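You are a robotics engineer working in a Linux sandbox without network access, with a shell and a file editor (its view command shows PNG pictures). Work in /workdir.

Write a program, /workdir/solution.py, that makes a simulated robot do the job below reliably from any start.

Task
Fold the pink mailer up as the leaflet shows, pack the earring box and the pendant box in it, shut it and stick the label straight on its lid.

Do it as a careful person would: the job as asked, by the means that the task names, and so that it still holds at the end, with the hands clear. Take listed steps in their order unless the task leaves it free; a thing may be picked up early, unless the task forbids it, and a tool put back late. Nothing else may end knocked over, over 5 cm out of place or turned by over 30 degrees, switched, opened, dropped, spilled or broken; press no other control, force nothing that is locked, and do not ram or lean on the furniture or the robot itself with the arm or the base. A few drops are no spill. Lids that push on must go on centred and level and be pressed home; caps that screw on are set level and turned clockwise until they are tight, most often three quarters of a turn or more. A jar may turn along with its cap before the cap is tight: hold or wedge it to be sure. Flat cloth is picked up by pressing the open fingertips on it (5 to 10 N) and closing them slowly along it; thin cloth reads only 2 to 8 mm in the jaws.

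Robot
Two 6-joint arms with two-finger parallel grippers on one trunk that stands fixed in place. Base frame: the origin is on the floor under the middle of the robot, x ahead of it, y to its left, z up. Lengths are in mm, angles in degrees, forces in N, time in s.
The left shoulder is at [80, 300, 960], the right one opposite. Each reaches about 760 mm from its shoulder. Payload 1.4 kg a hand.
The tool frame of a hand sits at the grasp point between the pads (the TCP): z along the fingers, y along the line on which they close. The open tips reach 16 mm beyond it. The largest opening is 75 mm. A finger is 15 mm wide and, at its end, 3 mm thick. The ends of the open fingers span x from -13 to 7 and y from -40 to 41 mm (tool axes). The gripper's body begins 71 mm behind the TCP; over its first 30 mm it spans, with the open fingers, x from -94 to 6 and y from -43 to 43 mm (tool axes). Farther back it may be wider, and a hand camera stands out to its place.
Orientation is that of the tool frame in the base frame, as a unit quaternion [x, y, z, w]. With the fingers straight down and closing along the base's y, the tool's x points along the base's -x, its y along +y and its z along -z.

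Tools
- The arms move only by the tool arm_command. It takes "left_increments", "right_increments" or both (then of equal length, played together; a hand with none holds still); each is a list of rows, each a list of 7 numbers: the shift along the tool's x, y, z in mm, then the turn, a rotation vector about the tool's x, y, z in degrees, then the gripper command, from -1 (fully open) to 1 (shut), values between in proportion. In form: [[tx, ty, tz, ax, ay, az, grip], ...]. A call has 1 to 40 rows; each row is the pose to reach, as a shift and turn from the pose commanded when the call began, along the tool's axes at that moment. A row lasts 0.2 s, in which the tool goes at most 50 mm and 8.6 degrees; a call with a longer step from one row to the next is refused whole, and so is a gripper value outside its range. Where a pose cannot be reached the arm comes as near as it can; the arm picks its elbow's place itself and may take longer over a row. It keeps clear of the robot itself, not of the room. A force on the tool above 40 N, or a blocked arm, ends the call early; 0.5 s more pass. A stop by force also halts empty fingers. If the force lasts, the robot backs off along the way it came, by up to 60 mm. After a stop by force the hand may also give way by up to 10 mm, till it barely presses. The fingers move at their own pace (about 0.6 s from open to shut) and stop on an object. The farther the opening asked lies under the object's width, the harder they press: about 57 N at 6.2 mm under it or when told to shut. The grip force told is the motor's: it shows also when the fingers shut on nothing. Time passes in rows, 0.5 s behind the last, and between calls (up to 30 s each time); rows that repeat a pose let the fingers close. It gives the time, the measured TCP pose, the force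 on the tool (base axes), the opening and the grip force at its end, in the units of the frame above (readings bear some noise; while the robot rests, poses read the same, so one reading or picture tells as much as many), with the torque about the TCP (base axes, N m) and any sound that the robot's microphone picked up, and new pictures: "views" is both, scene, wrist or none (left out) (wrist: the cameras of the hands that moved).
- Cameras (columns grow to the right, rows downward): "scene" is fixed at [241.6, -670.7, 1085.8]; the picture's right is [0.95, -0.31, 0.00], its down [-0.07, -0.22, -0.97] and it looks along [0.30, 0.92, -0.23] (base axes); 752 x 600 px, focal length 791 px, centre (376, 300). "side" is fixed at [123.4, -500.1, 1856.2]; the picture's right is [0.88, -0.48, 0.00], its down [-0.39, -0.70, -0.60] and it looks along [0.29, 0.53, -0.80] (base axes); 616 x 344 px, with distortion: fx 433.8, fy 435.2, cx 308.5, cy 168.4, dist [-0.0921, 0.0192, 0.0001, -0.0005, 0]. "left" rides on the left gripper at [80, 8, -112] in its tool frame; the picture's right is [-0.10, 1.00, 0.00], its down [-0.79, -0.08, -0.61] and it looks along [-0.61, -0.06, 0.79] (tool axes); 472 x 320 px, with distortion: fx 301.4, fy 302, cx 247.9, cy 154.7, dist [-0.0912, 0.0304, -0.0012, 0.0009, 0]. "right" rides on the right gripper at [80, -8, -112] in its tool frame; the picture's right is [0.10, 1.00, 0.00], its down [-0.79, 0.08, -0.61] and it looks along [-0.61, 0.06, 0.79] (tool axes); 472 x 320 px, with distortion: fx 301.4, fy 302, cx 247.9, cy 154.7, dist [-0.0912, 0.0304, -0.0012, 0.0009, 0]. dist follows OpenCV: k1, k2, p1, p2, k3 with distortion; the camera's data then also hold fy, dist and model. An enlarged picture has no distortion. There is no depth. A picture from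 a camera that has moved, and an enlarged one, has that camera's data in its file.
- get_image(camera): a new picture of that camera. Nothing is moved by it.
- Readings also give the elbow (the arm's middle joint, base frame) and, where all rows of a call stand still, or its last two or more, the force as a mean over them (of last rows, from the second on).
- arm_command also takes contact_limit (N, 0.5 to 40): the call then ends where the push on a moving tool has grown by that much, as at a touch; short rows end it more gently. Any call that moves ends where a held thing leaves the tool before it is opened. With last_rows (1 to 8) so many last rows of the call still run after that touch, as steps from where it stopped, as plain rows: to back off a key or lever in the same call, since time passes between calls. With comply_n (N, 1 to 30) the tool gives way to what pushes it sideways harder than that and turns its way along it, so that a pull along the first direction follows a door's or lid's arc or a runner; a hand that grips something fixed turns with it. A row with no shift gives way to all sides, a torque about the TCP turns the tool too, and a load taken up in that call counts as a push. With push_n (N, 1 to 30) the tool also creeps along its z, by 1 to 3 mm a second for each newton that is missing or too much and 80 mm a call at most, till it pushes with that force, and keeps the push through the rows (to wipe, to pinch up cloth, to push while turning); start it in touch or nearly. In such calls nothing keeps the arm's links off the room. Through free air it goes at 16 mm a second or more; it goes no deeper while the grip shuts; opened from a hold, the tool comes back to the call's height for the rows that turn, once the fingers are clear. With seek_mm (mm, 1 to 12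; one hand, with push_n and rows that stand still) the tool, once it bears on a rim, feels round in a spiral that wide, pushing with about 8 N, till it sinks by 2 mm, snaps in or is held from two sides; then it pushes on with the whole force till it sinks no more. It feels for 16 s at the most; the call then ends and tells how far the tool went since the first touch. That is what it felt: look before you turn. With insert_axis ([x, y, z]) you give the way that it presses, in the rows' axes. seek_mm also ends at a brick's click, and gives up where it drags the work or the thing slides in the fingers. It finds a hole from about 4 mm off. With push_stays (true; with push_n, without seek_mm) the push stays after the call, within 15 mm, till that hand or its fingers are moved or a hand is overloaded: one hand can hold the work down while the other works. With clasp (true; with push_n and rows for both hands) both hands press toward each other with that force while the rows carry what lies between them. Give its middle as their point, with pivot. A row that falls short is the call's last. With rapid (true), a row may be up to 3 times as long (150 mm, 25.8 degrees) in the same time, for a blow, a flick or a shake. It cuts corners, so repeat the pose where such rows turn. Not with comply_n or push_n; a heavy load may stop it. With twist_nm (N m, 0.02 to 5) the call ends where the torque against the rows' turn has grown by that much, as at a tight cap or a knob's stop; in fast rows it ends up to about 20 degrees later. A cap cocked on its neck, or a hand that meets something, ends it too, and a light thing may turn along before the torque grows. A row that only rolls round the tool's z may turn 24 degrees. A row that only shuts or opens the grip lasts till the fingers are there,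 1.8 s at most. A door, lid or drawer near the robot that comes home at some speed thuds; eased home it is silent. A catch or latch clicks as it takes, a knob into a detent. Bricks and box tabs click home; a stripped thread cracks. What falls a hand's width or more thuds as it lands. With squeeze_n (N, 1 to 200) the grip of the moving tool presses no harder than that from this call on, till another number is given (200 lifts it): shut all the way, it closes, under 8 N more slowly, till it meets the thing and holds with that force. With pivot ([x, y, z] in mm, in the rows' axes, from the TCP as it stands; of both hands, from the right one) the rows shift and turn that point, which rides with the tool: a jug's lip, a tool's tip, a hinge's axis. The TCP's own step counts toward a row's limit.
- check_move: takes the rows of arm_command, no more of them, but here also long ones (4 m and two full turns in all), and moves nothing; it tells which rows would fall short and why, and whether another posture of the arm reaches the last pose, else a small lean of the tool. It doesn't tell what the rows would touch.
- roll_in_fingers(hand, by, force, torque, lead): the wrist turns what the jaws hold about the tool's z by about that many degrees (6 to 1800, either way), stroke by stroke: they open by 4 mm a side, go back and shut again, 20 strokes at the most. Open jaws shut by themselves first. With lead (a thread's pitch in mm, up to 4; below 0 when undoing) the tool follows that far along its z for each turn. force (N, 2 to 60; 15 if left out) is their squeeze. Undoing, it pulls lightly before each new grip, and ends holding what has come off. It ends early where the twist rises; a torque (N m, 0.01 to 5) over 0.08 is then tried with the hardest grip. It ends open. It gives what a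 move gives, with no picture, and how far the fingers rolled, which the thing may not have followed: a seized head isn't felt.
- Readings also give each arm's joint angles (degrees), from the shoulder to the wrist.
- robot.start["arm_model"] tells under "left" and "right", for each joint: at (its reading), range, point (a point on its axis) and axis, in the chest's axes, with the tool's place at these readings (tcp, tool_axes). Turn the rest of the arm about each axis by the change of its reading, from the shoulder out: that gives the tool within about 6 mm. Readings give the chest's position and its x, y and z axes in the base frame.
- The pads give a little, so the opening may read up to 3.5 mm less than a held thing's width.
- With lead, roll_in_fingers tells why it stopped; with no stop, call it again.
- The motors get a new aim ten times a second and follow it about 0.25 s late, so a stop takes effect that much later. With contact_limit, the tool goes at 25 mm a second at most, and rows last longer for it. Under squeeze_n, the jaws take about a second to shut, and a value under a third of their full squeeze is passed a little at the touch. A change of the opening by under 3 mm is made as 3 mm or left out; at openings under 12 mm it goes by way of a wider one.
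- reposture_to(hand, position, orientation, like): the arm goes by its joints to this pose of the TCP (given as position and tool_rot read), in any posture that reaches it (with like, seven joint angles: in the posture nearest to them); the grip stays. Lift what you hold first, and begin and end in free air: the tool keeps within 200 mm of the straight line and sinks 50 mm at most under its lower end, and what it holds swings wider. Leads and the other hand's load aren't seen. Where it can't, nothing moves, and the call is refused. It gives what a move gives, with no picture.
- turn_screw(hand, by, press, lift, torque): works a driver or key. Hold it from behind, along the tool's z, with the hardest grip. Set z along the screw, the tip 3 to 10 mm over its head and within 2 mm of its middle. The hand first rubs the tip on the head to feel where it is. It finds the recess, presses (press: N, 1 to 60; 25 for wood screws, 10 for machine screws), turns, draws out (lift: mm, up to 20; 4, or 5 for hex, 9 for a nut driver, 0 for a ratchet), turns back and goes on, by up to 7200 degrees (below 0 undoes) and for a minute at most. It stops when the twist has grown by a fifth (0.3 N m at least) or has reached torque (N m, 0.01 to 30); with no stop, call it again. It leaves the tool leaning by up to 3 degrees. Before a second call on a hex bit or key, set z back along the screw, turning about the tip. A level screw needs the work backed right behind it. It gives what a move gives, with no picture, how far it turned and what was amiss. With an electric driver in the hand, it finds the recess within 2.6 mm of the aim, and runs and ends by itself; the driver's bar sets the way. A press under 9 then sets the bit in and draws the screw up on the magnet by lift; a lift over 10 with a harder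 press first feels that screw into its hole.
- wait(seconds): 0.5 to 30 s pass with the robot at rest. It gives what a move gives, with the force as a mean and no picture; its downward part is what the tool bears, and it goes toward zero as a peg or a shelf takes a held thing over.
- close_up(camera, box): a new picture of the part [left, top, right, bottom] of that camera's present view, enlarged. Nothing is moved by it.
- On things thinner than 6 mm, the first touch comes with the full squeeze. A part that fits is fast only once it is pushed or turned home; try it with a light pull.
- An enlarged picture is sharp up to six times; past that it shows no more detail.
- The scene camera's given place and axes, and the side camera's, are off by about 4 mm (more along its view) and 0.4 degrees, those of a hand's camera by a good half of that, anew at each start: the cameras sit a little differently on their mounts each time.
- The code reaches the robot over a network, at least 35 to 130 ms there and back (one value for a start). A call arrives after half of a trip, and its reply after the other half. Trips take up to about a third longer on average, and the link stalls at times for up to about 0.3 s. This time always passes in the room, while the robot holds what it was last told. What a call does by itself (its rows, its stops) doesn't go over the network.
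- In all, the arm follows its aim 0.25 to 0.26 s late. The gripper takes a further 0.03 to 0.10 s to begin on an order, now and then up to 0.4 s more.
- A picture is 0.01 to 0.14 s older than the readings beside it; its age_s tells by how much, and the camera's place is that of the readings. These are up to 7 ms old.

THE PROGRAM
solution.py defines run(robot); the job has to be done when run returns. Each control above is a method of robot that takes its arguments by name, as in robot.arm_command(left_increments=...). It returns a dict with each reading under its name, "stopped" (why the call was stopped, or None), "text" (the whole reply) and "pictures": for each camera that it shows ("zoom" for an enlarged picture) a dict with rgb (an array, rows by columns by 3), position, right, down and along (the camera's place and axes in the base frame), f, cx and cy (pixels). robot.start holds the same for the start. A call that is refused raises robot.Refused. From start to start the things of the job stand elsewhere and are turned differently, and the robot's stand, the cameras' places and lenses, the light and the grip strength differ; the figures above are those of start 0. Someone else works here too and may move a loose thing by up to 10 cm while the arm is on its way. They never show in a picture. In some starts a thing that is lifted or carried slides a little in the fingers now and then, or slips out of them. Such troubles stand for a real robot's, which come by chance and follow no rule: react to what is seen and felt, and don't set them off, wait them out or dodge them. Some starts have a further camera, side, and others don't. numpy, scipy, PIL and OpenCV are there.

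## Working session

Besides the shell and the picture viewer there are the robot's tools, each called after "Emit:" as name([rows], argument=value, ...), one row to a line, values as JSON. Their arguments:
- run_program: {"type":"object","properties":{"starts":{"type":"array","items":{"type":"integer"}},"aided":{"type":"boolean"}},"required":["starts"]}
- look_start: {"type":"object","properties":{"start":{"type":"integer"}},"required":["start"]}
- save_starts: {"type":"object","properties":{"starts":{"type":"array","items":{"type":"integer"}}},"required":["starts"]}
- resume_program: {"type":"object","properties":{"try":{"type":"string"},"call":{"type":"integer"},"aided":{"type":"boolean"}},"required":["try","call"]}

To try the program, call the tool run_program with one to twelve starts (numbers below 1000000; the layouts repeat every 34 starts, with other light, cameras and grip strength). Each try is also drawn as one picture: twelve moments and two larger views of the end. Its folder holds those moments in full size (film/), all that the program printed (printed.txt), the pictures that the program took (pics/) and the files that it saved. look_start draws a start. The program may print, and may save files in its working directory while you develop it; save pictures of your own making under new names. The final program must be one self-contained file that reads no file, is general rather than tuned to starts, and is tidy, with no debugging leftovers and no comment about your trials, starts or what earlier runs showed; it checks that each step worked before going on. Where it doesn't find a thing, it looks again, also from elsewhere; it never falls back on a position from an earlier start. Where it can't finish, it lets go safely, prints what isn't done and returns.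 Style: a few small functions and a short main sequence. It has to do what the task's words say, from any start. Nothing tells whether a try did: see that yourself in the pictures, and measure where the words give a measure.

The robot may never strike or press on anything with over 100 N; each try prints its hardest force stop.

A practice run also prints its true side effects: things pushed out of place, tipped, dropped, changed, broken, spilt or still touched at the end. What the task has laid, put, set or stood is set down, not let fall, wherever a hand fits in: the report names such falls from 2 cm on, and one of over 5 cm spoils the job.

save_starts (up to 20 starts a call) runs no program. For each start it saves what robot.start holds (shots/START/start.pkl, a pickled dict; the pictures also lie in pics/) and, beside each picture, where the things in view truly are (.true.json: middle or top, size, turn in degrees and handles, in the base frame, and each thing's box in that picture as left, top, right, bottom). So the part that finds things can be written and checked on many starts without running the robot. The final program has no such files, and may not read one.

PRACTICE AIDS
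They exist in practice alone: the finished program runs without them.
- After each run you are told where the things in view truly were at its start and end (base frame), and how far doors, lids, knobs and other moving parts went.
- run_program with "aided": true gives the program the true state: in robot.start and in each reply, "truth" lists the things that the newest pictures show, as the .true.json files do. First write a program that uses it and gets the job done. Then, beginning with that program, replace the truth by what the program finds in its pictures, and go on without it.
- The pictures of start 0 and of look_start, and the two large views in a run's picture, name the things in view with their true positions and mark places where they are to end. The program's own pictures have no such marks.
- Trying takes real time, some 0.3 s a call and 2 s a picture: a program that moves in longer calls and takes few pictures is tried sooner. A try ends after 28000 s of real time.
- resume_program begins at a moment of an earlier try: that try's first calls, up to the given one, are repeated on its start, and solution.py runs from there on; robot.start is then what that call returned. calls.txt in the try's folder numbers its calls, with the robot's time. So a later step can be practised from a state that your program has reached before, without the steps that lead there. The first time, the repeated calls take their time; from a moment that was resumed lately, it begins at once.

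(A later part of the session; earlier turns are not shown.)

Emit:
run_program(starts=[0,1,2,4,5,6,8,11,13,20,24,29], aided=true)

```text
start 0: the program ran to its end; ended at 1080 s after 466 calls; force stops 0; side effects: order label on the floor; picture: runs/088_start0/film.png
truly, at the start (base frame, mm): pink mailer middle [469.0, 100.0, 741.0], turned -128.0 degrees; earring box middle [446.0, 298.0, 749.0], turned 168.0 degrees; pink mailer inside top [473.0, 98.0, 742.0], turned -128.0 degrees; pendant box middle [551.0, 358.0, 749.0], turned -48.0 degrees; label middle [582.0, -185.0, 802.0], turned -103.0 degrees; pink mailer right inner wall middle [363.0, -35.0, 741.0], turned to -0.0 degrees (shut 90.0, open 0.0); pink mailer right wall top middle [382.0, -11.0, 741.0], turned to -0.0 degrees (shut 90.0, open 0.0); pink mailer left front ear middle [470.0, 228.0, 741.0], turned to -0.0 degrees (shut 90.0, open 0.0); pink mailer right front ear middle [346.0, 70.0, 741.0], turned to -0.0 degrees (shut 90.0, open 0.0); pink mailer right outer wall middle [401.0, 14.0, 741.0], turned to -0.0 degrees (shut 90.0, open 0.0); pink mailer front wall middle [407.0, 150.0, 741.0], turned to 0.0 degrees (shut 90.0, open 0.0); pink mailer right back ear middle [468.0, -27.0, 741.0], turned to 0.0 degrees (shut 90.0, open 0.0); daisy clay bead middle [485.0, 470.0, 748.0], turned -90.0 degrees; pink mailer left outer wall middle [538.0, 187.0, 741.0], turned to -0.0 degrees (shut 90.0, open 0.0); pink mailer left wall top middle [557.0, 211.0, 741.0], turned to -0.0 degrees (shut 90.0, open 0.0); pink mailer left inner wall middle [576.0, 235.0, 741.0], turned to -0.0 degrees (shut 90.0, open 0.0)
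truly, at the end (base frame, mm): pink mailer middle [419.0, 29.0, 741.0], turned -98.0 degrees; earring box middle [421.0, 66.0, 751.0], turned 81.0 degrees; pendant box middle [413.0, 2.0, 751.0], turned -98.0 degrees; label middle [117.0, -237.0, 28.0], turned -139.0 degrees; pink mailer right wall top middle [408.0, -49.0, 799.0], turned to 87.5 degrees (shut 90.0, open 0.0); pink mailer lid middle [419.0, 29.0, 797.0], turned to 91.4 degrees (shut 90.0, open 0.0); pink mailer right lid wing middle [410.0, -40.0, 776.0], turned to 96.3 degrees (shut 90.0, open 0.0); pink mailer back wall middle [469.0, 23.0, 770.0], turned to 91.0 degrees (shut 90.0, open 0.0); pink mailer right inner wall middle [409.0, -46.0, 771.0], turned to 91.7 degrees (shut 90.0, open 0.0); pink mailer right back ear middle [437.0, -52.0, 768.0], turned to 89.5 degrees (shut 90.0, open 0.0); pink mailer right outer wall middle [408.0, -51.0, 770.0], turned to 89.5 degrees (shut 90.0, open 0.0); pink mailer left wall top middle [429.0, 108.0, 799.0], turned to 87.7 degrees (shut 90.0, open 0.0); pink mailer tuck flap middle [370.0, 36.0, 769.0], turned to 88.2 degrees (shut 90.0, open 0.0); pink mailer front wall middle [368.0, 36.0, 770.0], turned to 89.4 degrees (shut 90.0, open 0.0); pink mailer left lid wing middle [428.0, 100.0, 775.0], turned to 94.7 degrees (shut 90.0, open 0.0); pink mailer left inner wall middle [429.0, 105.0, 771.0], turned to 91.5 degrees (shut 90.0, open 0.0)
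truly, parts that move: pink mailer right inner wall turns from 90 (shut) to 0 (open) degrees: -0 at the start, -0 to 105.8 on the way, 91.7 at the end; pink mailer right wall top turns from 90 (shut) to 0 (open) degrees: -0 at the start, -0 to 98.1 on the way, 87.5 at the end; pink mailer left front ear turns from 90 (shut) to 0 (open) degrees: -0 at the start, -76.4 to 172.1 on the way, 89.4 at the end; pink mailer right front ear turns from 90 (shut) to 0 (open) degrees: -0 at the start, -76.4 to 172.1 on the way, 89.4 at the end; pink mailer right outer wall turns from 90 (shut) to 0 (open) degrees: -0 at the start, -0.8 to 90.1 on the way, 89.5 at the end; pink mailer front wall turns from 90 (shut) to 0 (open) degrees: 0 at the start, 0 to 163.2 on the way, 89.4 at the end; pink mailer right back ear turns from 90 (shut) to 0 (open) degrees: 0 at the start, -2.4 to 172 on the way, 89.5 at the end; pink mailer left outer wall turns from 90 (shut) to 0 (open) degrees: -0 at the start, -0 to 89.8 on the way, 89.5 at the end
466 GAVE UP stick the label on

start 1: the program ran to its end; ended at 488 s after 207 calls; force stops 0; side effects: none; picture: runs/088_start1/film.png
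truly, at the start (base frame, mm): pink mailer middle [444.0, -70.0, 741.0], turned -95.0 degrees; earring box middle [663.0, 160.0, 749.0], turned -19.0 degrees; pink mailer inside top [448.0, -70.0, 742.0], turned -95.0 degrees; pendant box middle [626.0, 81.0, 749.0], turned -97.0 degrees; label middle [622.0, -351.0, 802.0], turned -125.0 degrees; pink mailer left front ear middle [376.0, 38.0, 741.0], turned to -0.0 degrees (shut 90.0, open 0.0); pink mailer right front ear middle [357.0, -163.0, 741.0], turned to -0.0 degrees (shut 90.0, open 0.0); pink mailer left wall top middle [457.0, 71.0, 741.0], turned to -0.0 degrees (shut 90.0, open 0.0); pink mailer left inner wall middle [460.0, 101.0, 741.0], turned to -0.0 degrees (shut 90.0, open 0.0); pink mailer left outer wall middle [455.0, 40.0, 741.0], turned to -0.0 degrees (shut 90.0, open 0.0); pink mailer front wall middle [365.0, -62.0, 741.0], turned to 0.0 degrees (shut 90.0, open 0.0); pink mailer right outer wall middle [434.0, -179.0, 741.0], turned to -0.0 degrees (shut 90.0, open 0.0); pink mailer right wall top middle [431.0, -210.0, 741.0], turned to -0.0 degrees (shut 90.0, open 0.0); pink mailer right inner wall middle [429.0, -241.0, 741.0], turned to -0.0 degrees (shut 90.0, open 0.0); pink mailer left back ear middle [532.0, 23.0, 741.0], turned to 0.0 degrees (shut 90.0, open 0.0); pink mailer right back ear middle [513.0, -177.0, 741.0], turned to 0.0 degrees (shut 90.0, open 0.0)
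truly, at the end (base frame, mm): pink mailer middle [465.0, -71.0, 741.0], turned -98.0 degrees; earring box middle [423.0, 439.0, 749.0], turned -20.0 degrees; pink mailer inside top [469.0, -72.0, 742.0], turned -98.0 degrees; pendant box middle [383.0, 367.0, 749.0], turned -65.0 degrees; label middle [622.0, -351.0, 802.0], turned -125.0 degrees; pink mailer right inner wall middle [442.0, -241.0, 743.0], turned to 0.5 degrees (shut 90.0, open 0.0); pink mailer right wall top middle [446.0, -211.0, 742.0], turned to 0.6 degrees (shut 90.0, open 0.0); pink mailer left inner wall middle [487.0, 99.0, 741.0], turned to -0.0 degrees (shut 90.0, open 0.0); daisy clay bead middle [485.0, 270.0, 748.0], turned -90.0 degrees; pink mailer left wall top middle [483.0, 69.0, 741.0], turned to -0.0 degrees (shut 90.0, open 0.0); pink mailer right outer wall middle [450.0, -180.0, 741.0], turned to 0.8 degrees (shut 90.0, open 0.0); pink mailer right front ear middle [426.0, -143.0, 768.0], turned to 96.0 degrees (shut 90.0, open 0.0); pink mailer left front ear middle [446.0, 8.0, 768.0], turned to 96.3 degrees (shut 90.0, open 0.0); pink mailer left outer wall middle [479.0, 38.0, 741.0], turned to 0.2 degrees (shut 90.0, open 0.0); brass spacer bead middle [485.0, 330.0, 744.0], turned -90.0 degrees; white clay bead middle [555.0, 270.0, 745.0], turned -90.0 degrees
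truly, parts that move: pink mailer left front ear turns from 90 (shut) to 0 (open) degrees: -0 at the start, -75.9 to 172.1 on the way, 96.3 at the end; pink mailer right front ear turns from 90 (shut) to 0 (open) degrees: -0 at the start, -75.9 to 172.1 on the way, 96 at the end; pink mailer left wall top turns from 90 (shut) to 0 (open) degrees: -0 at the start, -0 to -0 on the way, -0 at the end; pink mailer left inner wall turns from 90 (shut) to 0 (open) degrees: -0 at the start, -0 to -0 on the way, -0 at the end; pink mailer left outer wall turns from 90 (shut) to 0 (open) degrees: -0 at the start, -0.2 to 0.3 on the way, 0.2 at the end; pink mailer front wall turns from 90 (shut) to 0 (open) degrees: 0 at the start, 0 to 163 on the way, 89.8 at the end; pink mailer right outer wall turns from 90 (shut) to 0 (open) degrees: -0 at the start, -0 to 7.9 on the way, 0.8 at the end; pink mailer right wall top turns from 90 (shut) to 0 (open) degrees: -0 at the start, -0 to 0.7 on the way, 0.6 at the end
207 GAVE UP crease the other back ear

start 2: the program ran to its end; ended at 779 s after 359 calls; force stops 0; side effects: none; picture: runs/088_start2/film.png
truly, at the start (base frame, mm): pink mailer middle [392.0, -14.0, 741.0], turned -72.0 degrees; earring box middle [458.0, 164.0, 749.0], turned -29.0 degrees; pink mailer inside top [395.0, -13.0, 742.0], turned -72.0 degrees; pendant box middle [578.0, 147.0, 751.0], turned -121.0 degrees; label middle [527.0, -309.0, 802.0], turned -105.0 degrees; pink mailer left wall top middle [347.0, 120.0, 741.0], turned to -0.0 degrees (shut 90.0, open 0.0); pink mailer right front ear middle [349.0, -134.0, 741.0], turned to -0.0 degrees (shut 90.0, open 0.0); pink mailer left inner wall middle [337.0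, 149.0, 741.0], turned to -0.0 degrees (shut 90.0, open 0.0); pink mailer left outer wall middle [357.0, 90.0, 741.0], turned to 0.0 degrees (shut 90.0, open 0.0); pink mailer left front ear middle [286.0, 57.0, 741.0], turned to -0.0 degrees (shut 90.0, open 0.0); pink mailer front wall middle [316.0, -39.0, 741.0], turned to 0.0 degrees (shut 90.0, open 0.0); pink mailer left back ear middle [434.0, 106.0, 741.0], turned to 0.0 degrees (shut 90.0, open 0.0); pink mailer right outer wall middle [426.0, -118.0, 741.0], turned to -0.0 degrees (shut 90.0, open 0.0); pink mailer right wall top middle [436.0, -148.0, 741.0], turned to -0.0 degrees (shut 90.0, open 0.0); pink mailer right inner wall middle [446.0, -177.0, 741.0], turned to -0.0 degrees (shut 90.0, open 0.0); daisy clay bead middle [385.0, 270.0, 748.0], turned -90.0 degrees
truly, at the end (base frame, mm): pink mailer middle [394.0, -84.0, 741.0], turned -78.0 degrees; earring box middle [579.0, 279.0, 749.0], turned 111.0 degrees; pink mailer inside top [398.0, -83.0, 742.0], turned -78.0 degrees; pendant box middle [400.0, -114.0, 751.0], turned -77.0 degrees; label middle [527.0, -309.0, 802.0], turned -105.0 degrees; teal clay bead middle [525.0, 270.0, 745.0], turned -90.0 degrees; white clay bead middle [455.0, 270.0, 745.0], turned -90.0 degrees; purple clay bead middle [525.0, 330.0, 746.0], turned -90.0 degrees; pink clay bead middle [455.0, 330.0, 746.0], turned -90.0 degrees; daisy clay bead middle [385.0, 270.0, 748.0], turned -90.0 degrees; pink mailer tuck flap middle [447.0, -72.0, 924.0], turned to 0.2 degrees (shut 90.0, open 0.0); brass spacer bead middle [385.0, 330.0, 744.0], turned -90.0 degrees; pink mailer left lid wing middle [426.0, 19.0, 850.0], turned to 0.2 degrees (shut 90.0,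 open 0.0); pink mailer right wall top middle [410.0, -161.0, 799.0], turned to 88.0 degrees (shut 90.0, open 0.0); pink mailer front wall middle [344.0, -95.0, 770.0], turned to 89.2 degrees (shut 90.0, open 0.0); pink mailer lid middle [446.0, -73.0, 849.0], turned to -0.2 degrees (shut 90.0, open 0.0)
truly, parts that move: pink mailer left wall top turns from 90 (shut) to 0 (open) degrees: -0 at the start, -0 to 99 on the way, 88.5 at the end; pink mailer right front ear turns from 90 (shut) to 0 (open) degrees: -0 at the start, -77.7 to 172.1 on the way, 89.4 at the end; pink mailer left inner wall turns from 90 (shut) to 0 (open) degrees: -0 at the start, -0 to 108.5 on the way, 90.7 at the end; pink mailer left outer wall turns from 90 (shut) to 0 (open) degrees: 0 at the start, -1 to 90.2 on the way, 89.5 at the end; pink mailer left front ear turns from 90 (shut) to 0 (open) degrees: -0 at the start, -77.7 to 172.1 on the way, 89.5 at the end; pink mailer front wall turns from 90 (shut) to 0 (open) degrees: 0 at the start, 0 to 163.6 on the way, 89.2 at the end; pink mailer left back ear turns from 90 (shut) to 0 (open) degrees: 0 at the start, -1.9 to 172 on the way, 89.5 at the end; pink mailer right outer wall turns from 90 (shut) to 0 (open) degrees: -0 at the start, -0 to 89.8 on the way, 89.5 at the end
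359 GAVE UP pack the earring box

start 4: the program ran to its end; ended at 717 s after 289 calls; force stops 0; side effects: none; picture: runs/088_start4/film.png
truly, at the start (base frame, mm): pink mailer middle [448.0, 54.0, 741.0], turned -114.0 degrees; earring box middle [450.0, 297.0, 749.0], turned -178.0 degrees; pink mailer inside top [452.0, 52.0, 742.0], turned -114.0 degrees; pendant box middle [632.0, 194.0, 749.0], turned -37.0 degrees; label middle [626.0, -235.0, 802.0], turned -111.0 degrees; pink mailer right inner wall middle [377.0, -103.0, 741.0], turned to -0.0 degrees (shut 90.0, open 0.0); pink mailer right wall top middle [390.0, -75.0, 741.0], turned to -0.0 degrees (shut 90.0, open 0.0); pink mailer front wall middle [376.0, 87.0, 741.0], turned to 0.0 degrees (shut 90.0, open 0.0); pink mailer right front ear middle [335.0, -5.0, 741.0], turned to -0.0 degrees (shut 90.0, open 0.0); pink mailer right outer wall middle [403.0, -46.0, 741.0], turned to -0.0 degrees (shut 90.0, open 0.0); pink mailer left front ear middle [419.0, 178.0, 741.0], turned to -0.0 degrees (shut 90.0, open 0.0); pink mailer right back ear middle [478.0, -70.0, 741.0], turned to 0.0 degrees (shut 90.0, open 0.0); pink mailer left outer wall middle [494.0, 154.0, 741.0], turned to -0.0 degrees (shut 90.0, open 0.0); pink mailer left wall top middle [507.0, 183.0, 741.0], turned to -0.0 degrees (shut 90.0, open 0.0); pink mailer left inner wall middle [519.0, 210.0, 741.0], turned to -0.0 degrees (shut 90.0, open 0.0); pink mailer right lid wing middle [555.0, -98.0, 741.0], turned to 0.0 degrees (shut 90.0, open 0.0)
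truly, at the end (base frame, mm): pink mailer middle [438.0, 31.0, 741.0], turned -109.0 degrees; earring box middle [390.0, 337.0, 749.0], turned 148.0 degrees; pink mailer inside top [442.0, 30.0, 742.0], turned -109.0 degrees; pendant box middle [634.0, 302.0, 749.0], turned -50.0 degrees; label middle [626.0, -235.0, 802.0], turned -111.0 degrees; pink mailer right lid wing middle [456.0, -74.0, 850.0], turned to 0.5 degrees (shut 90.0, open 0.0); pink mailer right wall top middle [412.0, -43.0, 799.0], turned to 86.1 degrees (shut 90.0, open 0.0); pink mailer right outer wall middle [411.0, -45.0, 770.0], turned to 89.5 degrees (shut 90.0, open 0.0); pink mailer right inner wall middle [413.0, -40.0, 771.0], turned to 93.2 degrees (shut 90.0, open 0.0); pink mailer right back ear middle [440.0, -52.0, 769.0], turned to 89.5 degrees (shut 90.0, open 0.0); pink mailer right front ear middle [385.0, -33.0, 769.0], turned to 89.5 degrees (shut 90.0, open 0.0); pink mailer left front ear middle [437.0, 115.0, 769.0], turned to 89.4 degrees (shut 90.0, open 0.0); daisy clay bead middle [485.0, 370.0, 748.0], turned -90.0 degrees; pink mailer left wall top middle [464.0, 106.0, 799.0], turned to 87.9 degrees (shut 90.0, open 0.0); pink mailer left outer wall middle [465.0, 108.0, 770.0], turned to 89.5 degrees (shut 90.0, open 0.0); pink mailer left lid wing middle [518.0, 103.0, 850.0], turned to 1.1 degrees (shut 90.0, open 0.0)
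truly, parts that move: pink mailer right inner wall turns from 90 (shut) to 0 (open) degrees: -0 at the start, -0 to 110.1 on the way, 93.2 at the end; pink mailer right wall top turns from 90 (shut) to 0 (open) degrees: -0 at the start, -0 to 99.8 on the way, 86.1 at the end; pink mailer front wall turns from 90 (shut) to 0 (open) degrees: 0 at the start, 0 to 162.3 on the way, 89.5 at the end; pink mailer right front ear turns from 90 (shut) to 0 (open) degrees: -0 at the start, -73.6 to 172.1 on the way, 89.5 at the end; pink mailer right outer wall turns from 90 (shut) to 0 (open) degrees: -0 at the start, -0.9 to 90.5 on the way, 89.5 at the end; pink mailer left front ear turns from 90 (shut) to 0 (open) degrees: -0 at the start, -73.6 to 172.1 on the way, 89.4 at the end; pink mailer right back ear turns from 90 (shut) to 0 (open) degrees: 0 at the start, -2.1 to 172 on the way, 89.5 at the end; pink mailer left outer wall turns from 90 (shut) to 0 (open) degrees: -0 at the start, -0 to 90.3 on the way, 89.5 at the end
289 GAVE UP roll the other side wall

start 5: the program ran to its end; ended at 934 s after 392 calls; force stops 0; side effects: mailer on the floor; picture: runs/088_start5/film.png
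truly, at the start (base frame, mm): pink mailer middle [402.0, 154.0, 741.0], turned -75.0 degrees; earring box middle [607.0, 253.0, 751.0], turned -101.0 degrees; pink mailer inside top [406.0, 155.0, 742.0], turned -75.0 degrees; pendant box middle [456.0, 399.0, 749.0], turned -119.0 degrees; label middle [558.0, -187.0, 802.0], turned -103.0 degrees; pink mailer right front ear middle [352.0, 37.0, 741.0], turned to -0.0 degrees (shut 90.0, open 0.0); pink mailer front wall middle [325.0, 134.0, 741.0], turned to -0.0 degrees (shut 90.0, open 0.0); pink mailer right wall top middle [438.0, 18.0, 741.0], turned to -0.0 degrees (shut 90.0, open 0.0); pink mailer right outer wall middle [430.0, 48.0, 741.0], turned to -0.0 degrees (shut 90.0, open 0.0); pink mailer right inner wall middle [446.0, -12.0, 741.0], turned to -0.0 degrees (shut 90.0, open 0.0); pink mailer left front ear middle [300.0, 231.0, 741.0], turned to -0.0 degrees (shut 90.0, open 0.0); pink mailer left wall top middle [365.0, 291.0, 741.0], turned to 0.0 degrees (shut 90.0, open 0.0); pink mailer left inner wall middle [357.0, 321.0, 741.0], turned to 0.0 degrees (shut 90.0, open 0.0); pink mailer left outer wall middle [373.0, 261.0, 741.0], turned to -0.0 degrees (shut 90.0, open 0.0); pink mailer right back ear middle [503.0, 77.0, 741.0], turned to 0.0 degrees (shut 90.0, open 0.0); pink mailer left back ear middle [451.0, 272.0, 741.0], turned to 0.0 degrees (shut 90.0, open 0.0)
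truly, at the end (base frame, mm): pink mailer middle [286.0, -292.0, 69.0], turned 23.0 degrees; earring box middle [246.0, -245.0, 12.0], turned 28.0 degrees; pink mailer inside top [286.0, -292.0, 65.0], turned 23.0 degrees; pendant box middle [295.0, -227.0, 15.0], turned 31.0 degrees; label middle [558.0, -187.0, 802.0], turned -103.0 degrees; black clay slug middle [435.0, -320.0, 747.0], turned -90.0 degrees; label stand middle [560.0, -187.0, 771.0], turned -103.0 degrees; white clay slug middle [435.0, -385.0, 747.0], turned -90.0 degrees; purple clay slug middle [505.0, -325.0, 747.0], turned -90.0 degrees; pink clay slug middle [505.0, -390.0, 747.0], turned -90.0 degrees; daisy clay bead middle [435.0, 470.0, 748.0], turned -90.0 degrees; crank head middle [595.0, -375.0, 779.0], turned -90.0 degrees
truly, parts that move: pink mailer right front ear turns from 90 (shut) to 0 (open) degrees: -0 at the start, -48.6 to 172.1 on the way, 89.5 at the end; pink mailer front wall turns from 90 (shut) to 0 (open) degrees: -0 at the start, -0 to 155.7 on the way, 90.1 at the end; pink mailer right wall top turns from 90 (shut) to 0 (open) degrees: -0 at the start, -0 to 101.2 on the way, 88.3 at the end; pink mailer right outer wall turns from 90 (shut) to 0 (open) degrees: -0 at the start, -0.7 to 90.2 on the way, 89.5 at the end; pink mailer right inner wall turns from 90 (shut) to 0 (open) degrees: -0 at the start, -0 to 107.6 on the way, 90.9 at the end; pink mailer left front ear turns from 90 (shut) to 0 (open) degrees: -0 at the start, -48.6 to 172.1 on the way, 89.5 at the end; pink mailer left wall top turns from 90 (shut) to 0 (open) degrees: 0 at the start, 0 to 100.7 on the way, 88 at the end; pink mailer left inner wall turns from 90 (shut) to 0 (open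) degrees: 0 at the start, 0 to 106.7 on the way, 91.4 at the end
392 GAVE UP shut the lid

start 6: the program ran to its end; ended at 1106 s after 422 calls; force stops 0; side effects: none; picture: runs/088_start6/film.png
truly, at the start (base frame, mm): pink mailer middle [308.0, -19.0, 741.0], turned -110.0 degrees; earring box middle [438.0, 205.0, 749.0], turned -85.0 degrees; pink mailer inside top [311.0, -20.0, 742.0], turned -110.0 degrees; pendant box middle [540.0, 191.0, 749.0], turned 14.0 degrees; label middle [444.0, -318.0, 802.0], turned -65.0 degrees; brass spacer bead middle [325.0, 540.0, 744.0], turned -90.0 degrees; pen finial middle [325.0, 450.0, 747.0], turned -90.0 degrees; ink refill middle [435.0, 620.0, 777.0], turned -90.0 degrees; marble pen holder middle [435.0, 480.0, 761.0], turned -90.0 degrees; pen parts block middle [435.0, 620.0, 757.0], turned -90.0 degrees; pen barrel middle [480.0, 620.0, 783.0], turned -90.0 degrees; brass spacer bead middle [335.0, 380.0, 744.0], turned -90.0 degrees; pink clay bead middle [405.0, 380.0, 746.0], turned -90.0 degrees; pink mailer right outer wall middle [269.0, -122.0, 741.0], turned to -0.0 degrees (shut 90.0, open 0.0); pink mailer right back ear middle [346.0, -140.0, 741.0], turned to 0.0 degrees (shut 90.0, open 0.0); pink mailer right wall top middle [258.0, -151.0, 741.0], turned to -0.0 degrees (shut 90.0, open 0.0)
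truly, at the end (base frame, mm): pink mailer middle [387.0, -48.0, 741.0], turned -79.0 degrees; pink mailer inside top [391.0, -47.0, 742.0], turned -79.0 degrees; pendant box middle [390.0, -77.0, 751.0], turned 103.0 degrees; label middle [382.0, -70.0, 798.0], turned -79.0 degrees; label stand middle [446.0, -317.0, 771.0], turned -65.0 degrees; pink mailer left wall top middle [371.0, 29.0, 799.0], turned to 90.0 degrees (shut 90.0, open 0.0); pink mailer right wall top middle [402.0, -125.0, 799.0], turned to 87.5 degrees (shut 90.0, open 0.0); pink mailer left outer wall middle [371.0, 31.0, 770.0], turned to 89.5 degrees (shut 90.0, open 0.0); pink mailer left front ear middle [343.0, 23.0, 769.0], turned to 89.5 degrees (shut 90.0, open 0.0); pink mailer left inner wall middle [372.0, 26.0, 771.0], turned to 89.3 degrees (shut 90.0, open 0.0); pink mailer left lid wing middle [373.0, 21.0, 775.0], turned to 95.6 degrees (shut 90.0, open 0.0); white clay bead middle [405.0, 320.0, 745.0], turned -90.0 degrees; pink mailer left back ear middle [399.0, 34.0, 768.0], turned to 89.5 degrees (shut 90.0, open 0.0); pink mailer right outer wall middle [402.0, -128.0, 770.0], turned to 89.5 degrees (shut 90.0, open 0.0); pink mailer right inner wall middle [401.0, -123.0, 771.0], turned to 91.8 degrees (shut 90.0, open 0.0); pink mailer right lid wing middle [400.0, -117.0, 775.0], turned to 96.1 degrees (shut 90.0, open 0.0)
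truly, parts that move: pink mailer right outer wall turns from 90 (shut) to 0 (open) degrees: -0 at the start, -1.2 to 90.5 on the way, 89.5 at the end; pink mailer right back ear turns from 90 (shut) to 0 (open) degrees: 0 at the start, 0 to 172 on the way, 89.5 at the end; pink mailer right wall top turns from 90 (shut) to 0 (open) degrees: -0 at the start, -0 to 100.1 on the way, 87.5 at the end; pink mailer right inner wall turns from 90 (shut) to 0 (open) degrees: -0 at the start, -0 to 108.2 on the way, 91.8 at the end; pink mailer right lid wing turns from 90 (shut) to 0 (open) degrees: 0 at the start, 0 to 172.1 on the way, 96.1 at the end; pink mailer left inner wall turns from 90 (shut) to 0 (open) degrees: -0 at the start, -0 to 101.4 on the way, 89.3 at the end; pink mailer left wall top turns from 90 (shut) to 0 (open) degrees: -0 at the start, -0 to 101.5 on the way, 90 at the end; pink mailer left outer wall turns from 90 (shut) to 0 (open) degrees: -0 at the start, -0.4 to 89.9 on the way, 89.5 at the end
422 DONE

start 8: the program ran to its end; ended at 294 s after 135 calls; force stops 0; side effects: mailer right back ear is still touched; picture: runs/088_start8/film.png
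truly, at the start (base frame, mm): pink mailer middle [508.0, 132.0, 741.0], turned -155.0 degrees; earring box middle [479.0, 405.0, 749.0], turned 82.0 degrees; pink mailer inside top [509.0, 128.0, 742.0], turned -155.0 degrees; pendant box middle [368.0, 385.0, 749.0], turned -69.0 degrees; label middle [323.0, -62.0, 802.0], turned -106.0 degrees; label stand middle [325.0, -62.0, 771.0], turned -106.0 degrees; pink mailer right inner wall middle [353.0, 58.0, 741.0], turned to -0.0 degrees (shut 90.0, open 0.0); pink mailer right front ear middle [383.0, 160.0, 741.0], turned to -0.0 degrees (shut 90.0, open 0.0); pink mailer right wall top middle [380.0, 71.0, 741.0], turned to -0.0 degrees (shut 90.0, open 0.0); pink mailer right outer wall middle [408.0, 85.0, 741.0], turned to -0.0 degrees (shut 90.0, open 0.0); pink mailer front wall middle [473.0, 204.0, 741.0], turned to 0.0 degrees (shut 90.0, open 0.0); pink mailer right back ear middle [451.0, 18.0, 741.0], turned to 0.0 degrees (shut 90.0, open 0.0); daisy clay bead middle [385.0, 470.0, 748.0], turned -90.0 degrees; pink mailer right lid wing middle [492.0, -53.0, 741.0], turned to 0.0 degrees (shut 90.0, open 0.0); white clay bead middle [455.0, 470.0, 745.0], turned -90.0 degrees; pink mailer left front ear middle [565.0, 246.0, 741.0], turned to -0.0 degrees (shut 90.0, open 0.0)
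truly, at the end (base frame, mm): pink mailer middle [432.0, 125.0, 741.0], turned -83.0 degrees; earring box middle [479.0, 405.0, 749.0], turned 82.0 degrees; pink mailer inside top [436.0, 126.0, 742.0], turned -83.0 degrees; pendant box middle [368.0, 385.0, 749.0], turned -69.0 degrees; label middle [323.0, -62.0, 802.0], turned -106.0 degrees; pink mailer right back ear middle [520.0, 51.0, 762.0], turned to 74.8 degrees (shut 90.0, open 0.0); pink mailer right outer wall middle [445.0, 16.0, 741.0], turned to 0.1 degrees (shut 90.0, open 0.0); pink mailer right wall top middle [449.0, -15.0, 741.0], turned to 0.3 degrees (shut 90.0, open 0.0); pink mailer back wall middle [512.0, 135.0, 741.0], turned to 0.0 degrees (shut 90.0, open 0.0); pink mailer right inner wall middle [452.0, -45.0, 741.0], turned to 0.1 degrees (shut 90.0, open 0.0); pink mailer right front ear middle [366.0, 16.0, 741.0], turned to 0.1 degrees (shut 90.0, open 0.0); pink mailer right lid wing middle [602.0, 50.0, 741.0], turned to 0.2 degrees (shut 90.0, open 0.0); pink mailer front wall middle [353.0, 116.0, 741.0], turned to 0.1 degrees (shut 90.0, open 0.0); pink mailer lid middle [590.0, 144.0, 741.0], turned to -0.0 degrees (shut 90.0, open 0.0); label stand middle [325.0, -62.0, 771.0], turned -106.0 degrees; pink mailer left inner wall middle [413.0, 296.0, 741.0], turned to 0.0 degrees (shut 90.0, open 0.0)
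truly, parts that move: pink mailer right inner wall turns from 90 (shut) to 0 (open) degrees: -0 at the start, -0 to 0.2 on the way, 0.1 at the end; pink mailer right front ear turns from 90 (shut) to 0 (open) degrees: -0 at the start, -0 to 0.1 on the way, 0.1 at the end; pink mailer right wall top turns from 90 (shut) to 0 (open) degrees: -0 at the start, -0 to 0.3 on the way, 0.3 at the end; pink mailer right outer wall turns from 90 (shut) to 0 (open) degrees: -0 at the start, -0 to 0.5 on the way, 0.1 at the end; pink mailer front wall turns from 90 (shut) to 0 (open) degrees: 0 at the start, 0 to 0.2 on the way, 0.1 at the end; pink mailer right back ear turns from 90 (shut) to 0 (open) degrees: 0 at the start, 0 to 172 on the way, 74.8 at the end; pink mailer right lid wing turns from 90 (shut) to 0 (open) degrees: 0 at the start, 0 to 0.2 on the way, 0.2 at the end; pink mailer left front ear turns from 90 (shut) to 0 (open) degrees: -0 at the start, -0 to 0.5 on the way, 0.5 at the end
135 GAVE UP stand the front wall up

start 11: the program did not end by itself; ended at 51 s after 47 calls; force stops 0; side effects: none; picture: runs/088_start11/film.png
truly, at the start (base frame, mm): pink mailer middle [320.0, 170.0, 741.0], turned -108.0 degrees; earring box middle [328.0, 339.0, 751.0], turned 101.0 degrees; pink mailer inside top [324.0, 169.0, 742.0], turned -108.0 degrees; pendant box middle [524.0, 206.0, 751.0], turned 105.0 degrees; label middle [464.0, -223.0, 802.0], turned -109.0 degrees; pink mailer right inner wall middle [268.0, 6.0, 741.0], turned to -0.0 degrees (shut 90.0, open 0.0); pink mailer right wall top middle [277.0, 36.0, 741.0], turned to -0.0 degrees (shut 90.0, open 0.0); pink mailer right outer wall middle [287.0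, 65.0, 741.0], turned to -0.0 degrees (shut 90.0, open 0.0); pink mailer right back ear middle [364.0, 51.0, 741.0], turned to 0.0 degrees (shut 90.0, open 0.0); pink mailer right front ear middle [215.0, 98.0, 741.0], turned to -0.0 degrees (shut 90.0, open 0.0); pink mailer left front ear middle [276.0, 290.0, 741.0], turned to -0.0 degrees (shut 90.0, open 0.0); pink mailer left outer wall middle [353.0, 275.0, 741.0], turned to -0.0 degrees (shut 90.0, open 0.0); pink mailer left wall top middle [363.0, 305.0, 741.0], turned to -0.0 degrees (shut 90.0, open 0.0); pink mailer front wall middle [244.0, 194.0, 741.0], turned to 0.0 degrees (shut 90.0, open 0.0); pink mailer left inner wall middle [372.0, 334.0, 741.0], turned to -0.0 degrees (shut 90.0, open 0.0); pink mailer right lid wing middle [444.0, 32.0, 741.0], turned to 0.0 degrees (shut 90.0, open 0.0)
truly, at the end (base frame, mm): pink mailer middle [320.0, 170.0, 741.0], turned -108.0 degrees; earring box middle [328.0, 339.0, 751.0], turned 101.0 degrees; pink mailer inside top [324.0, 169.0, 742.0], turned -108.0 degrees; pendant box middle [524.0, 206.0, 751.0], turned 105.0 degrees; label middle [464.0, -223.0, 802.0], turned -109.0 degrees; pink mailer front wall middle [244.0, 194.0, 741.0], turned to 0.0 degrees (shut 90.0, open 0.0); pink mailer left front ear middle [276.0, 290.0, 741.0], turned to -0.0 degrees (shut 90.0, open 0.0); pink mailer left outer wall middle [353.0, 275.0, 741.0], turned to -0.0 degrees (shut 90.0, open 0.0); pink mailer right inner wall middle [268.0, 6.0, 741.0], turned to -0.0 degrees (shut 90.0, open 0.0); pink mailer back wall middle [396.0, 146.0, 741.0], turned to -0.0 degrees (shut 90.0, open 0.0); pink mailer right front ear middle [215.0, 98.0, 741.0], turned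 to -0.0 degrees (shut 90.0, open 0.0); pink mailer left wall top middle [363.0, 305.0, 741.0], turned to -0.0 degrees (shut 90.0, open 0.0); pink mailer right outer wall middle [287.0, 65.0, 741.0], turned to -0.0 degrees (shut 90.0, open 0.0); pink mailer right wall top middle [277.0, 36.0, 741.0], turned to -0.0 degrees (shut 90.0, open 0.0); pink mailer left back ear middle [425.0, 242.0, 741.0], turned to 0.0 degrees (shut 90.0, open 0.0); pink mailer left inner wall middle [372.0, 334.0, 741.0], turned to -0.0 degrees (shut 90.0, open 0.0)
truly, parts that move: pink mailer right inner wall turns from 90 (shut) to 0 (open) degrees: -0 at the start, -0 to -0 on the way, -0 at the end; pink mailer right wall top turns from 90 (shut) to 0 (open) degrees: -0 at the start, -0 to -0 on the way, -0 at the end; pink mailer right outer wall turns from 90 (shut) to 0 (open) degrees: -0 at the start, -0 to -0 on the way, -0 at the end; pink mailer right back ear turns from 90 (shut) to 0 (open) degrees: 0 at the start, 0 to 0 on the way, 0 at the end; pink mailer right front ear turns from 90 (shut) to 0 (open) degrees: -0 at the start, -0 to -0 on the way, -0 at the end; pink mailer left front ear turns from 90 (shut) to 0 (open) degrees: -0 at the start, -0 to -0 on the way, -0 at the end; pink mailer left outer wall turns from 90 (shut) to 0 (open) degrees: -0 at the start, -0 to -0 on the way, -0 at the end; pink mailer left wall top turns from 90 (shut) to 0 (open) degrees: -0 at the start, -0 to -0 on the way, -0 at the end

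start 13: the program ran to its end; ended at 1077 s after 429 calls; force stops 0; side effects: none; picture: runs/088_start13/film.png
truly, at the start (base frame, mm): pink mailer middle [394.0, -25.0, 741.0], turned -111.0 degrees; earring box middle [460.0, 312.0, 749.0], turned 126.0 degrees; pink mailer inside top [397.0, -27.0, 742.0], turned -111.0 degrees; pendant box middle [605.0, 249.0, 749.0], turned -171.0 degrees; label middle [367.0, -281.0, 802.0], turned -91.0 degrees; pen finial middle [375.0, 500.0, 747.0], turned -90.0 degrees; pink mailer right front ear middle [284.0, -91.0, 741.0], turned to -0.0 degrees (shut 90.0, open 0.0); brass spacer bead middle [385.0, 430.0, 744.0], turned -90.0 degrees; daisy clay bead middle [385.0, 370.0, 748.0], turned -90.0 degrees; pink mailer front wall middle [319.0, 3.0, 741.0], turned to 0.0 degrees (shut 90.0, open 0.0); pink mailer right outer wall middle [354.0, -128.0, 741.0], turned to -0.0 degrees (shut 90.0, open 0.0); pink mailer right wall top middle [343.0, -157.0, 741.0], turned to -0.0 degrees (shut 90.0, open 0.0); brass spacer bead middle [375.0, 590.0, 744.0], turned -90.0 degrees; pink mailer right inner wall middle [332.0, -186.0, 741.0], turned to -0.0 degrees (shut 90.0, open 0.0); pink clay bead middle [455.0, 430.0, 746.0], turned -90.0 degrees; pink mailer right back ear middle [431.0, -147.0, 741.0], turned to 0.0 degrees (shut 90.0, open 0.0)
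truly, at the end (base frame, mm): pink mailer middle [431.0, -20.0, 741.0], turned -86.0 degrees; earring box middle [428.0, 16.0, 751.0], turned -178.0 degrees; pink mailer inside top [435.0, -20.0, 742.0], turned -86.0 degrees; pendant box middle [432.0, -50.0, 751.0], turned -86.0 degrees; label middle [424.0, -42.0, 798.0], turned -86.0 degrees; label stand middle [369.0, -282.0, 771.0], turned -91.0 degrees; pink mailer left wall top middle [425.0, 59.0, 799.0], turned to 88.1 degrees (shut 90.0, open 0.0); pink mailer right wall top middle [436.0, -98.0, 799.0], turned to 87.4 degrees (shut 90.0, open 0.0); daisy clay bead middle [385.0, 370.0, 748.0], turned -90.0 degrees; pink mailer right front ear middle [407.0, -100.0, 769.0], turned to 89.9 degrees (shut 90.0, open 0.0); pink mailer left front ear middle [396.0, 57.0, 769.0], turned to 89.5 degrees (shut 90.0, open 0.0); pink mailer left outer wall middle [425.0, 61.0, 770.0], turned to 89.5 degrees (shut 90.0, open 0.0); black clay slug middle [385.0, -420.0, 747.0], turned -90.0 degrees; pink mailer right outer wall middle [436.0, -101.0, 770.0], turned to 89.6 degrees (shut 90.0, open 0.0); pink mailer left inner wall middle [426.0, 56.0, 771.0], turned to 91.2 degrees (shut 90.0, open 0.0); pink mailer left lid wing middle [426.0, 50.0, 776.0], turned to 95.7 degrees (shut 90.0, open 0.0)
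truly, parts that move: pink mailer right front ear turns from 90 (shut) to 0 (open) degrees: -0 at the start, -77.4 to 172.1 on the way, 89.9 at the end; pink mailer front wall turns from 90 (shut) to 0 (open) degrees: 0 at the start, 0 to 163.6 on the way, 89.4 at the end; pink mailer right outer wall turns from 90 (shut) to 0 (open) degrees: -0 at the start, -1.7 to 90.6 on the way, 89.6 at the end; pink mailer right wall top turns from 90 (shut) to 0 (open) degrees: -0 at the start, -0.2 to 101.2 on the way, 87.4 at the end; pink mailer right inner wall turns from 90 (shut) to 0 (open) degrees: -0 at the start, -0.1 to 107.8 on the way, 91.9 at the end; pink mailer right back ear turns from 90 (shut) to 0 (open) degrees: 0 at the start, -2 to 172 on the way, 89.5 at the end; pink mailer left wall top turns from 90 (shut) to 0 (open) degrees: -0 at the start, -0 to 102.9 on the way, 88.1 at the end; pink mailer left inner wall turns from 90 (shut) to 0 (open) degrees: -0 at the start, -0 to 106.2 on the way, 91.2 at the end
429 DONE

start 20: the program ran to its end; ended at 969 s after 395 calls; force stops 0; side effects: order earrings on the floor; picture: runs/088_start20/film.png
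truly, at the start (base frame, mm): pink mailer middle [470.0, -91.0, 741.0], turned -108.0 degrees; earring box middle [510.0, 180.0, 749.0], turned 92.0 degrees; pink mailer inside top [474.0, -92.0, 742.0], turned -108.0 degrees; pendant box middle [641.0, 80.0, 749.0], turned -117.0 degrees; label middle [522.0, -400.0, 802.0], turned -92.0 degrees; pink mailer right front ear middle [364.0, -162.0, 741.0], turned to -0.0 degrees (shut 90.0, open 0.0); pen finial middle [475.0, 400.0, 747.0], turned -90.0 degrees; pink mailer front wall middle [395.0, -66.0, 741.0], turned to 0.0 degrees (shut 90.0, open 0.0); brass spacer bead middle [475.0, 490.0, 744.0], turned -90.0 degrees; pink mailer right outer wall middle [435.0, -195.0, 741.0], turned to -0.0 degrees (shut 90.0, open 0.0); pink mailer right wall top middle [425.0, -225.0, 741.0], turned to -0.0 degrees (shut 90.0, open 0.0); pink mailer right inner wall middle [416.0, -254.0, 741.0], turned to -0.0 degrees (shut 90.0, open 0.0); brass spacer bead middle [485.0, 330.0, 744.0], turned -90.0 degrees; daisy clay bead middle [485.0, 270.0, 748.0], turned -90.0 degrees; pink mailer left front ear middle [428.0, 29.0, 741.0], turned to -0.0 degrees (shut 90.0, open 0.0); pink mailer right back ear middle [512.0, -211.0, 741.0], turned to 0.0 degrees (shut 90.0, open 0.0)
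truly, at the end (base frame, mm): pink mailer middle [434.0, 134.0, 82.0], turned -12.0 degrees; earring box middle [345.0, 134.0, 14.0], turned 56.0 degrees; pendant box middle [409.0, 151.0, 16.0], turned -10.0 degrees; label middle [522.0, -400.0, 802.0], turned -92.0 degrees; daisy clay bead middle [480.0, 272.0, 748.0], turned -87.0 degrees; brass spacer bead middle [485.0, 330.0, 744.0], turned -90.0 degrees; white clay bead middle [555.0, 270.0, 745.0], turned -90.0 degrees; pen finial middle [475.0, 400.0, 747.0], turned -90.0 degrees; pink clay bead middle [555.0, 330.0, 746.0], turned -90.0 degrees; label stand middle [524.0, -400.0, 771.0], turned -92.0 degrees; teal clay bead middle [625.0, 270.0, 745.0], turned -90.0 degrees; purple clay bead middle [625.0, 330.0, 746.0], turned -90.0 degrees
truly, parts that move: pink mailer right front ear turns from 90 (shut) to 0 (open) degrees: -0 at the start, -73.5 to 172.1 on the way, 89.5 at the end; pink mailer front wall turns from 90 (shut) to 0 (open) degrees: 0 at the start, 0 to 162.2 on the way, 90.1 at the end; pink mailer right outer wall turns from 90 (shut) to 0 (open) degrees: -0 at the start, -0 to 90.5 on the way, 89.5 at the end; pink mailer right wall top turns from 90 (shut) to 0 (open) degrees: -0 at the start, -0 to 103 on the way, 88 at the end; pink mailer right inner wall turns from 90 (shut) to 0 (open) degrees: -0 at the start, -0 to 111.1 on the way, 91.4 at the end; pink mailer left front ear turns from 90 (shut) to 0 (open) degrees: -0 at the start, -73.5 to 172.1 on the way, 89.5 at the end; pink mailer right back ear turns from 90 (shut) to 0 (open) degrees: 0 at the start, 0 to 172 on the way, 89.4 at the end; pink mailer left inner wall turns from 90 (shut) to 0 (open) degrees: -0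 at the start, -0.1 to 108.6 on the way, 90.4 at the end
395 GAVE UP shut the lid

start 24: the program ran to its end; ended at 185 s after 89 calls; force stops 0; side effects: none; picture: runs/088_start24/film.png
truly, at the start (base frame, mm): pink mailer middle [486.0, -43.0, 741.0], turned 42.0 degrees; earring box middle [556.0, 199.0, 749.0], turned 174.0 degrees; pink mailer inside top [483.0, -40.0, 742.0], turned 42.0 degrees; pendant box middle [409.0, 251.0, 749.0], turned -147.0 degrees; label middle [465.0, -301.0, 802.0], turned -50.0 degrees; pink mailer tuck flap middle [330.0, 132.0, 741.0], turned to -0.0 degrees (shut 90.0, open 0.0); daisy clay bead middle [335.0, 320.0, 748.0], turned -90.0 degrees; pink mailer right lid wing middle [449.0, 139.0, 741.0], turned to 0.0 degrees (shut 90.0, open 0.0); pink mailer left back ear middle [359.0, -51.0, 741.0], turned to 0.0 degrees (shut 90.0, open 0.0); white clay bead middle [405.0, 320.0, 745.0], turned -90.0 degrees; pink mailer left inner wall middle [358.0, -157.0, 741.0], turned to -0.0 degrees (shut 90.0, open 0.0); pink mailer lid middle [380.0, 76.0, 741.0], turned to -0.0 degrees (shut 90.0, open 0.0); pink mailer left wall top middle [381.0, -137.0, 741.0], turned to -0.0 degrees (shut 90.0, open 0.0); pink mailer left outer wall middle [404.0, -116.0, 741.0], turned to -0.0 degrees (shut 90.0, open 0.0); pink mailer left lid wing middle [309.0, 14.0, 741.0], turned to 0.0 degrees (shut 90.0, open 0.0); teal clay bead middle [475.0, 320.0, 745.0], turned -90.0 degrees
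truly, at the end (base frame, mm): pink mailer middle [486.0, -43.0, 741.0], turned 42.0 degrees; earring box middle [272.0, 203.0, 749.0], turned 123.0 degrees; pink mailer inside top [483.0, -40.0, 742.0], turned 42.0 degrees; pendant box middle [326.0, 253.0, 749.0], turned -167.0 degrees; label middle [465.0, -301.0, 802.0], turned -50.0 degrees; daisy clay bead middle [335.0, 320.0, 748.0], turned -90.0 degrees; white clay bead middle [405.0, 320.0, 745.0], turned -90.0 degrees; pink mailer tuck flap middle [330.0, 132.0, 741.0], turned to -0.0 degrees (shut 90.0, open 0.0); teal clay bead middle [475.0, 320.0, 745.0], turned -90.0 degrees; brass spacer bead middle [335.0, 380.0, 744.0], turned -90.0 degrees; pink mailer right lid wing middle [449.0, 139.0, 741.0], turned to 0.0 degrees (shut 90.0, open 0.0); pink clay bead middle [405.0, 380.0, 746.0], turned -90.0 degrees; label stand middle [466.0, -299.0, 771.0], turned -50.0 degrees; pink mailer lid middle [380.0, 76.0, 741.0], turned to -0.0 degrees (shut 90.0, open 0.0); purple clay bead middle [475.0, 380.0, 746.0], turned -90.0 degrees; pink mailer left front ear middle [463.0, -168.0, 741.0], turned to -0.0 degrees (shut 90.0, open 0.0)
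truly, parts that move: pink mailer tuck flap turns from 90 (shut) to 0 (open) degrees: -0 at the start, -0 to -0 on the way, -0 at the end; pink mailer right lid wing turns from 90 (shut) to 0 (open) degrees: 0 at the start, 0 to 0 on the way, 0 at the end; pink mailer left back ear turns from 90 (shut) to 0 (open) degrees: 0 at the start, 0 to 0 on the way, 0 at the end; pink mailer left inner wall turns from 90 (shut) to 0 (open) degrees: -0 at the start, -0 to -0 on the way, -0 at the end; pink mailer lid turns from 90 (shut) to 0 (open) degrees: -0 at the start, -0 to -0 on the way, -0 at the end; pink mailer left wall top turns from 90 (shut) to 0 (open) degrees: -0 at the start, -0 to -0 on the way, -0 at the end; pink mailer left outer wall turns from 90 (shut) to 0 (open) degrees: -0 at the start, -0 to -0 on the way, -0 at the end; pink mailer left lid wing turns from 90 (shut) to 0 (open) degrees: 0 at the start, 0 to 0 on the way, 0 at the end
89 GAVE UP put the pendant box aside

start 29: the program ran to its end; ended at 1172 s after 471 calls; force stops 0; side effects: order label is still touched; picture: runs/088_start29/film.png
truly, at the start (base frame, mm): pink mailer middle [480.0, 143.0, 741.0], turned -84.0 degrees; earring box middle [500.0, 354.0, 751.0], turned -122.0 degrees; pink mailer inside top [484.0, 144.0, 742.0], turned -84.0 degrees; pendant box middle [628.0, 347.0, 749.0], turned -169.0 degrees; label middle [713.0, -234.0, 802.0], turned -120.0 degrees; pink mailer left front ear middle [391.0, 234.0, 741.0], turned to -0.0 degrees (shut 90.0, open 0.0); pink mailer right front ear middle [413.0, 34.0, 741.0], turned to -0.0 degrees (shut 90.0, open 0.0); pink mailer front wall middle [401.0, 134.0, 741.0], turned to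 -0.0 degrees (shut 90.0, open 0.0); pink mailer left wall top middle [464.0, 284.0, 741.0], turned to -0.0 degrees (shut 90.0, open 0.0); pink mailer left outer wall middle [467.0, 253.0, 741.0], turned to -0.0 degrees (shut 90.0, open 0.0); pink mailer left inner wall middle [460.0, 314.0, 741.0], turned to -0.0 degrees (shut 90.0, open 0.0); pink mailer right wall top middle [496.0, 3.0, 741.0], turned to 0.0 degrees (shut 90.0, open 0.0); pink mailer right inner wall middle [499.0, -28.0, 741.0], turned to 0.0 degrees (shut 90.0, open 0.0); pink mailer right outer wall middle [492.0, 34.0, 741.0], turned to -0.0 degrees (shut 90.0, open 0.0); pink mailer left back ear middle [546.0, 252.0, 741.0], turned to 0.0 degrees (shut 90.0, open 0.0); daisy clay bead middle [535.0, 420.0, 748.0], turned -90.0 degrees
truly, at the end (base frame, mm): pink mailer middle [488.0, 56.0, 741.0], turned -66.0 degrees; earring box middle [477.0, 87.0, 751.0], turned -67.0 degrees; pink mailer inside top [492.0, 58.0, 742.0], turned -66.0 degrees; pendant box middle [502.0, 28.0, 751.0], turned -66.0 degrees; label middle [468.0, -56.0, 854.0], turned -158.0 degrees; pink mailer right wall top middle [520.0, -16.0, 799.0], turned to 87.4 degrees (shut 90.0, open 0.0); pink mailer right front ear middle [493.0, -28.0, 769.0], turned to 89.5 degrees (shut 90.0, open 0.0); pink mailer right lid wing middle [517.0, -10.0, 775.0], turned to 91.6 degrees (shut 90.0, open 0.0); pink mailer right inner wall middle [519.0, -13.0, 771.0], turned to 91.9 degrees (shut 90.0, open 0.0); pink mailer right outer wall middle [521.0, -18.0, 770.0], turned to 89.5 degrees (shut 90.0, open 0.0); pink mailer lid middle [488.0, 56.0, 797.0], turned to 91.5 degrees (shut 90.0, open 0.0); pink mailer right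 back ear middle [546.0, -4.0, 768.0], turned to 89.5 degrees (shut 90.0, open 0.0); pink mailer front wall middle [441.0, 35.0, 770.0], turned to 89.5 degrees (shut 90.0, open 0.0); pink mailer tuck flap middle [443.0, 36.0, 769.0], turned to 88.1 degrees (shut 90.0, open 0.0); pink mailer back wall middle [534.0, 76.0, 770.0], turned to 90.9 degrees (shut 90.0, open 0.0); pink mailer left wall top middle [456.0, 128.0, 799.0], turned to 88.6 degrees (shut 90.0, open 0.0)
truly, parts that move: pink mailer left front ear turns from 90 (shut) to 0 (open) degrees: -0 at the start, -73.8 to 172.1 on the way, 89.4 at the end; pink mailer right front ear turns from 90 (shut) to 0 (open) degrees: -0 at the start, -73.8 to 172.1 on the way, 89.5 at the end; pink mailer front wall turns from 90 (shut) to 0 (open) degrees: -0 at the start, -0 to 164.2 on the way, 89.5 at the end; pink mailer left wall top turns from 90 (shut) to 0 (open) degrees: -0 at the start, -0.1 to 101.2 on the way, 88.6 at the end; pink mailer left outer wall turns from 90 (shut) to 0 (open) degrees: -0 at the start, -0.7 to 89.9 on the way, 89.5 at the end; pink mailer left inner wall turns from 90 (shut) to 0 (open) degrees: -0 at the start, -0.1 to 107.5 on the way, 90.7 at the end; pink mailer right wall top turns from 90 (shut) to 0 (open) degrees: 0 at the start, 0 to 99.6 on the way, 87.4 at the end; pink mailer right inner wall turns from 90 (shut) to 0 (open) degrees: 0 at the start, 0 to 108.3 on the way, 91.9 at the end
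471 GAVE UP stick the label on
```

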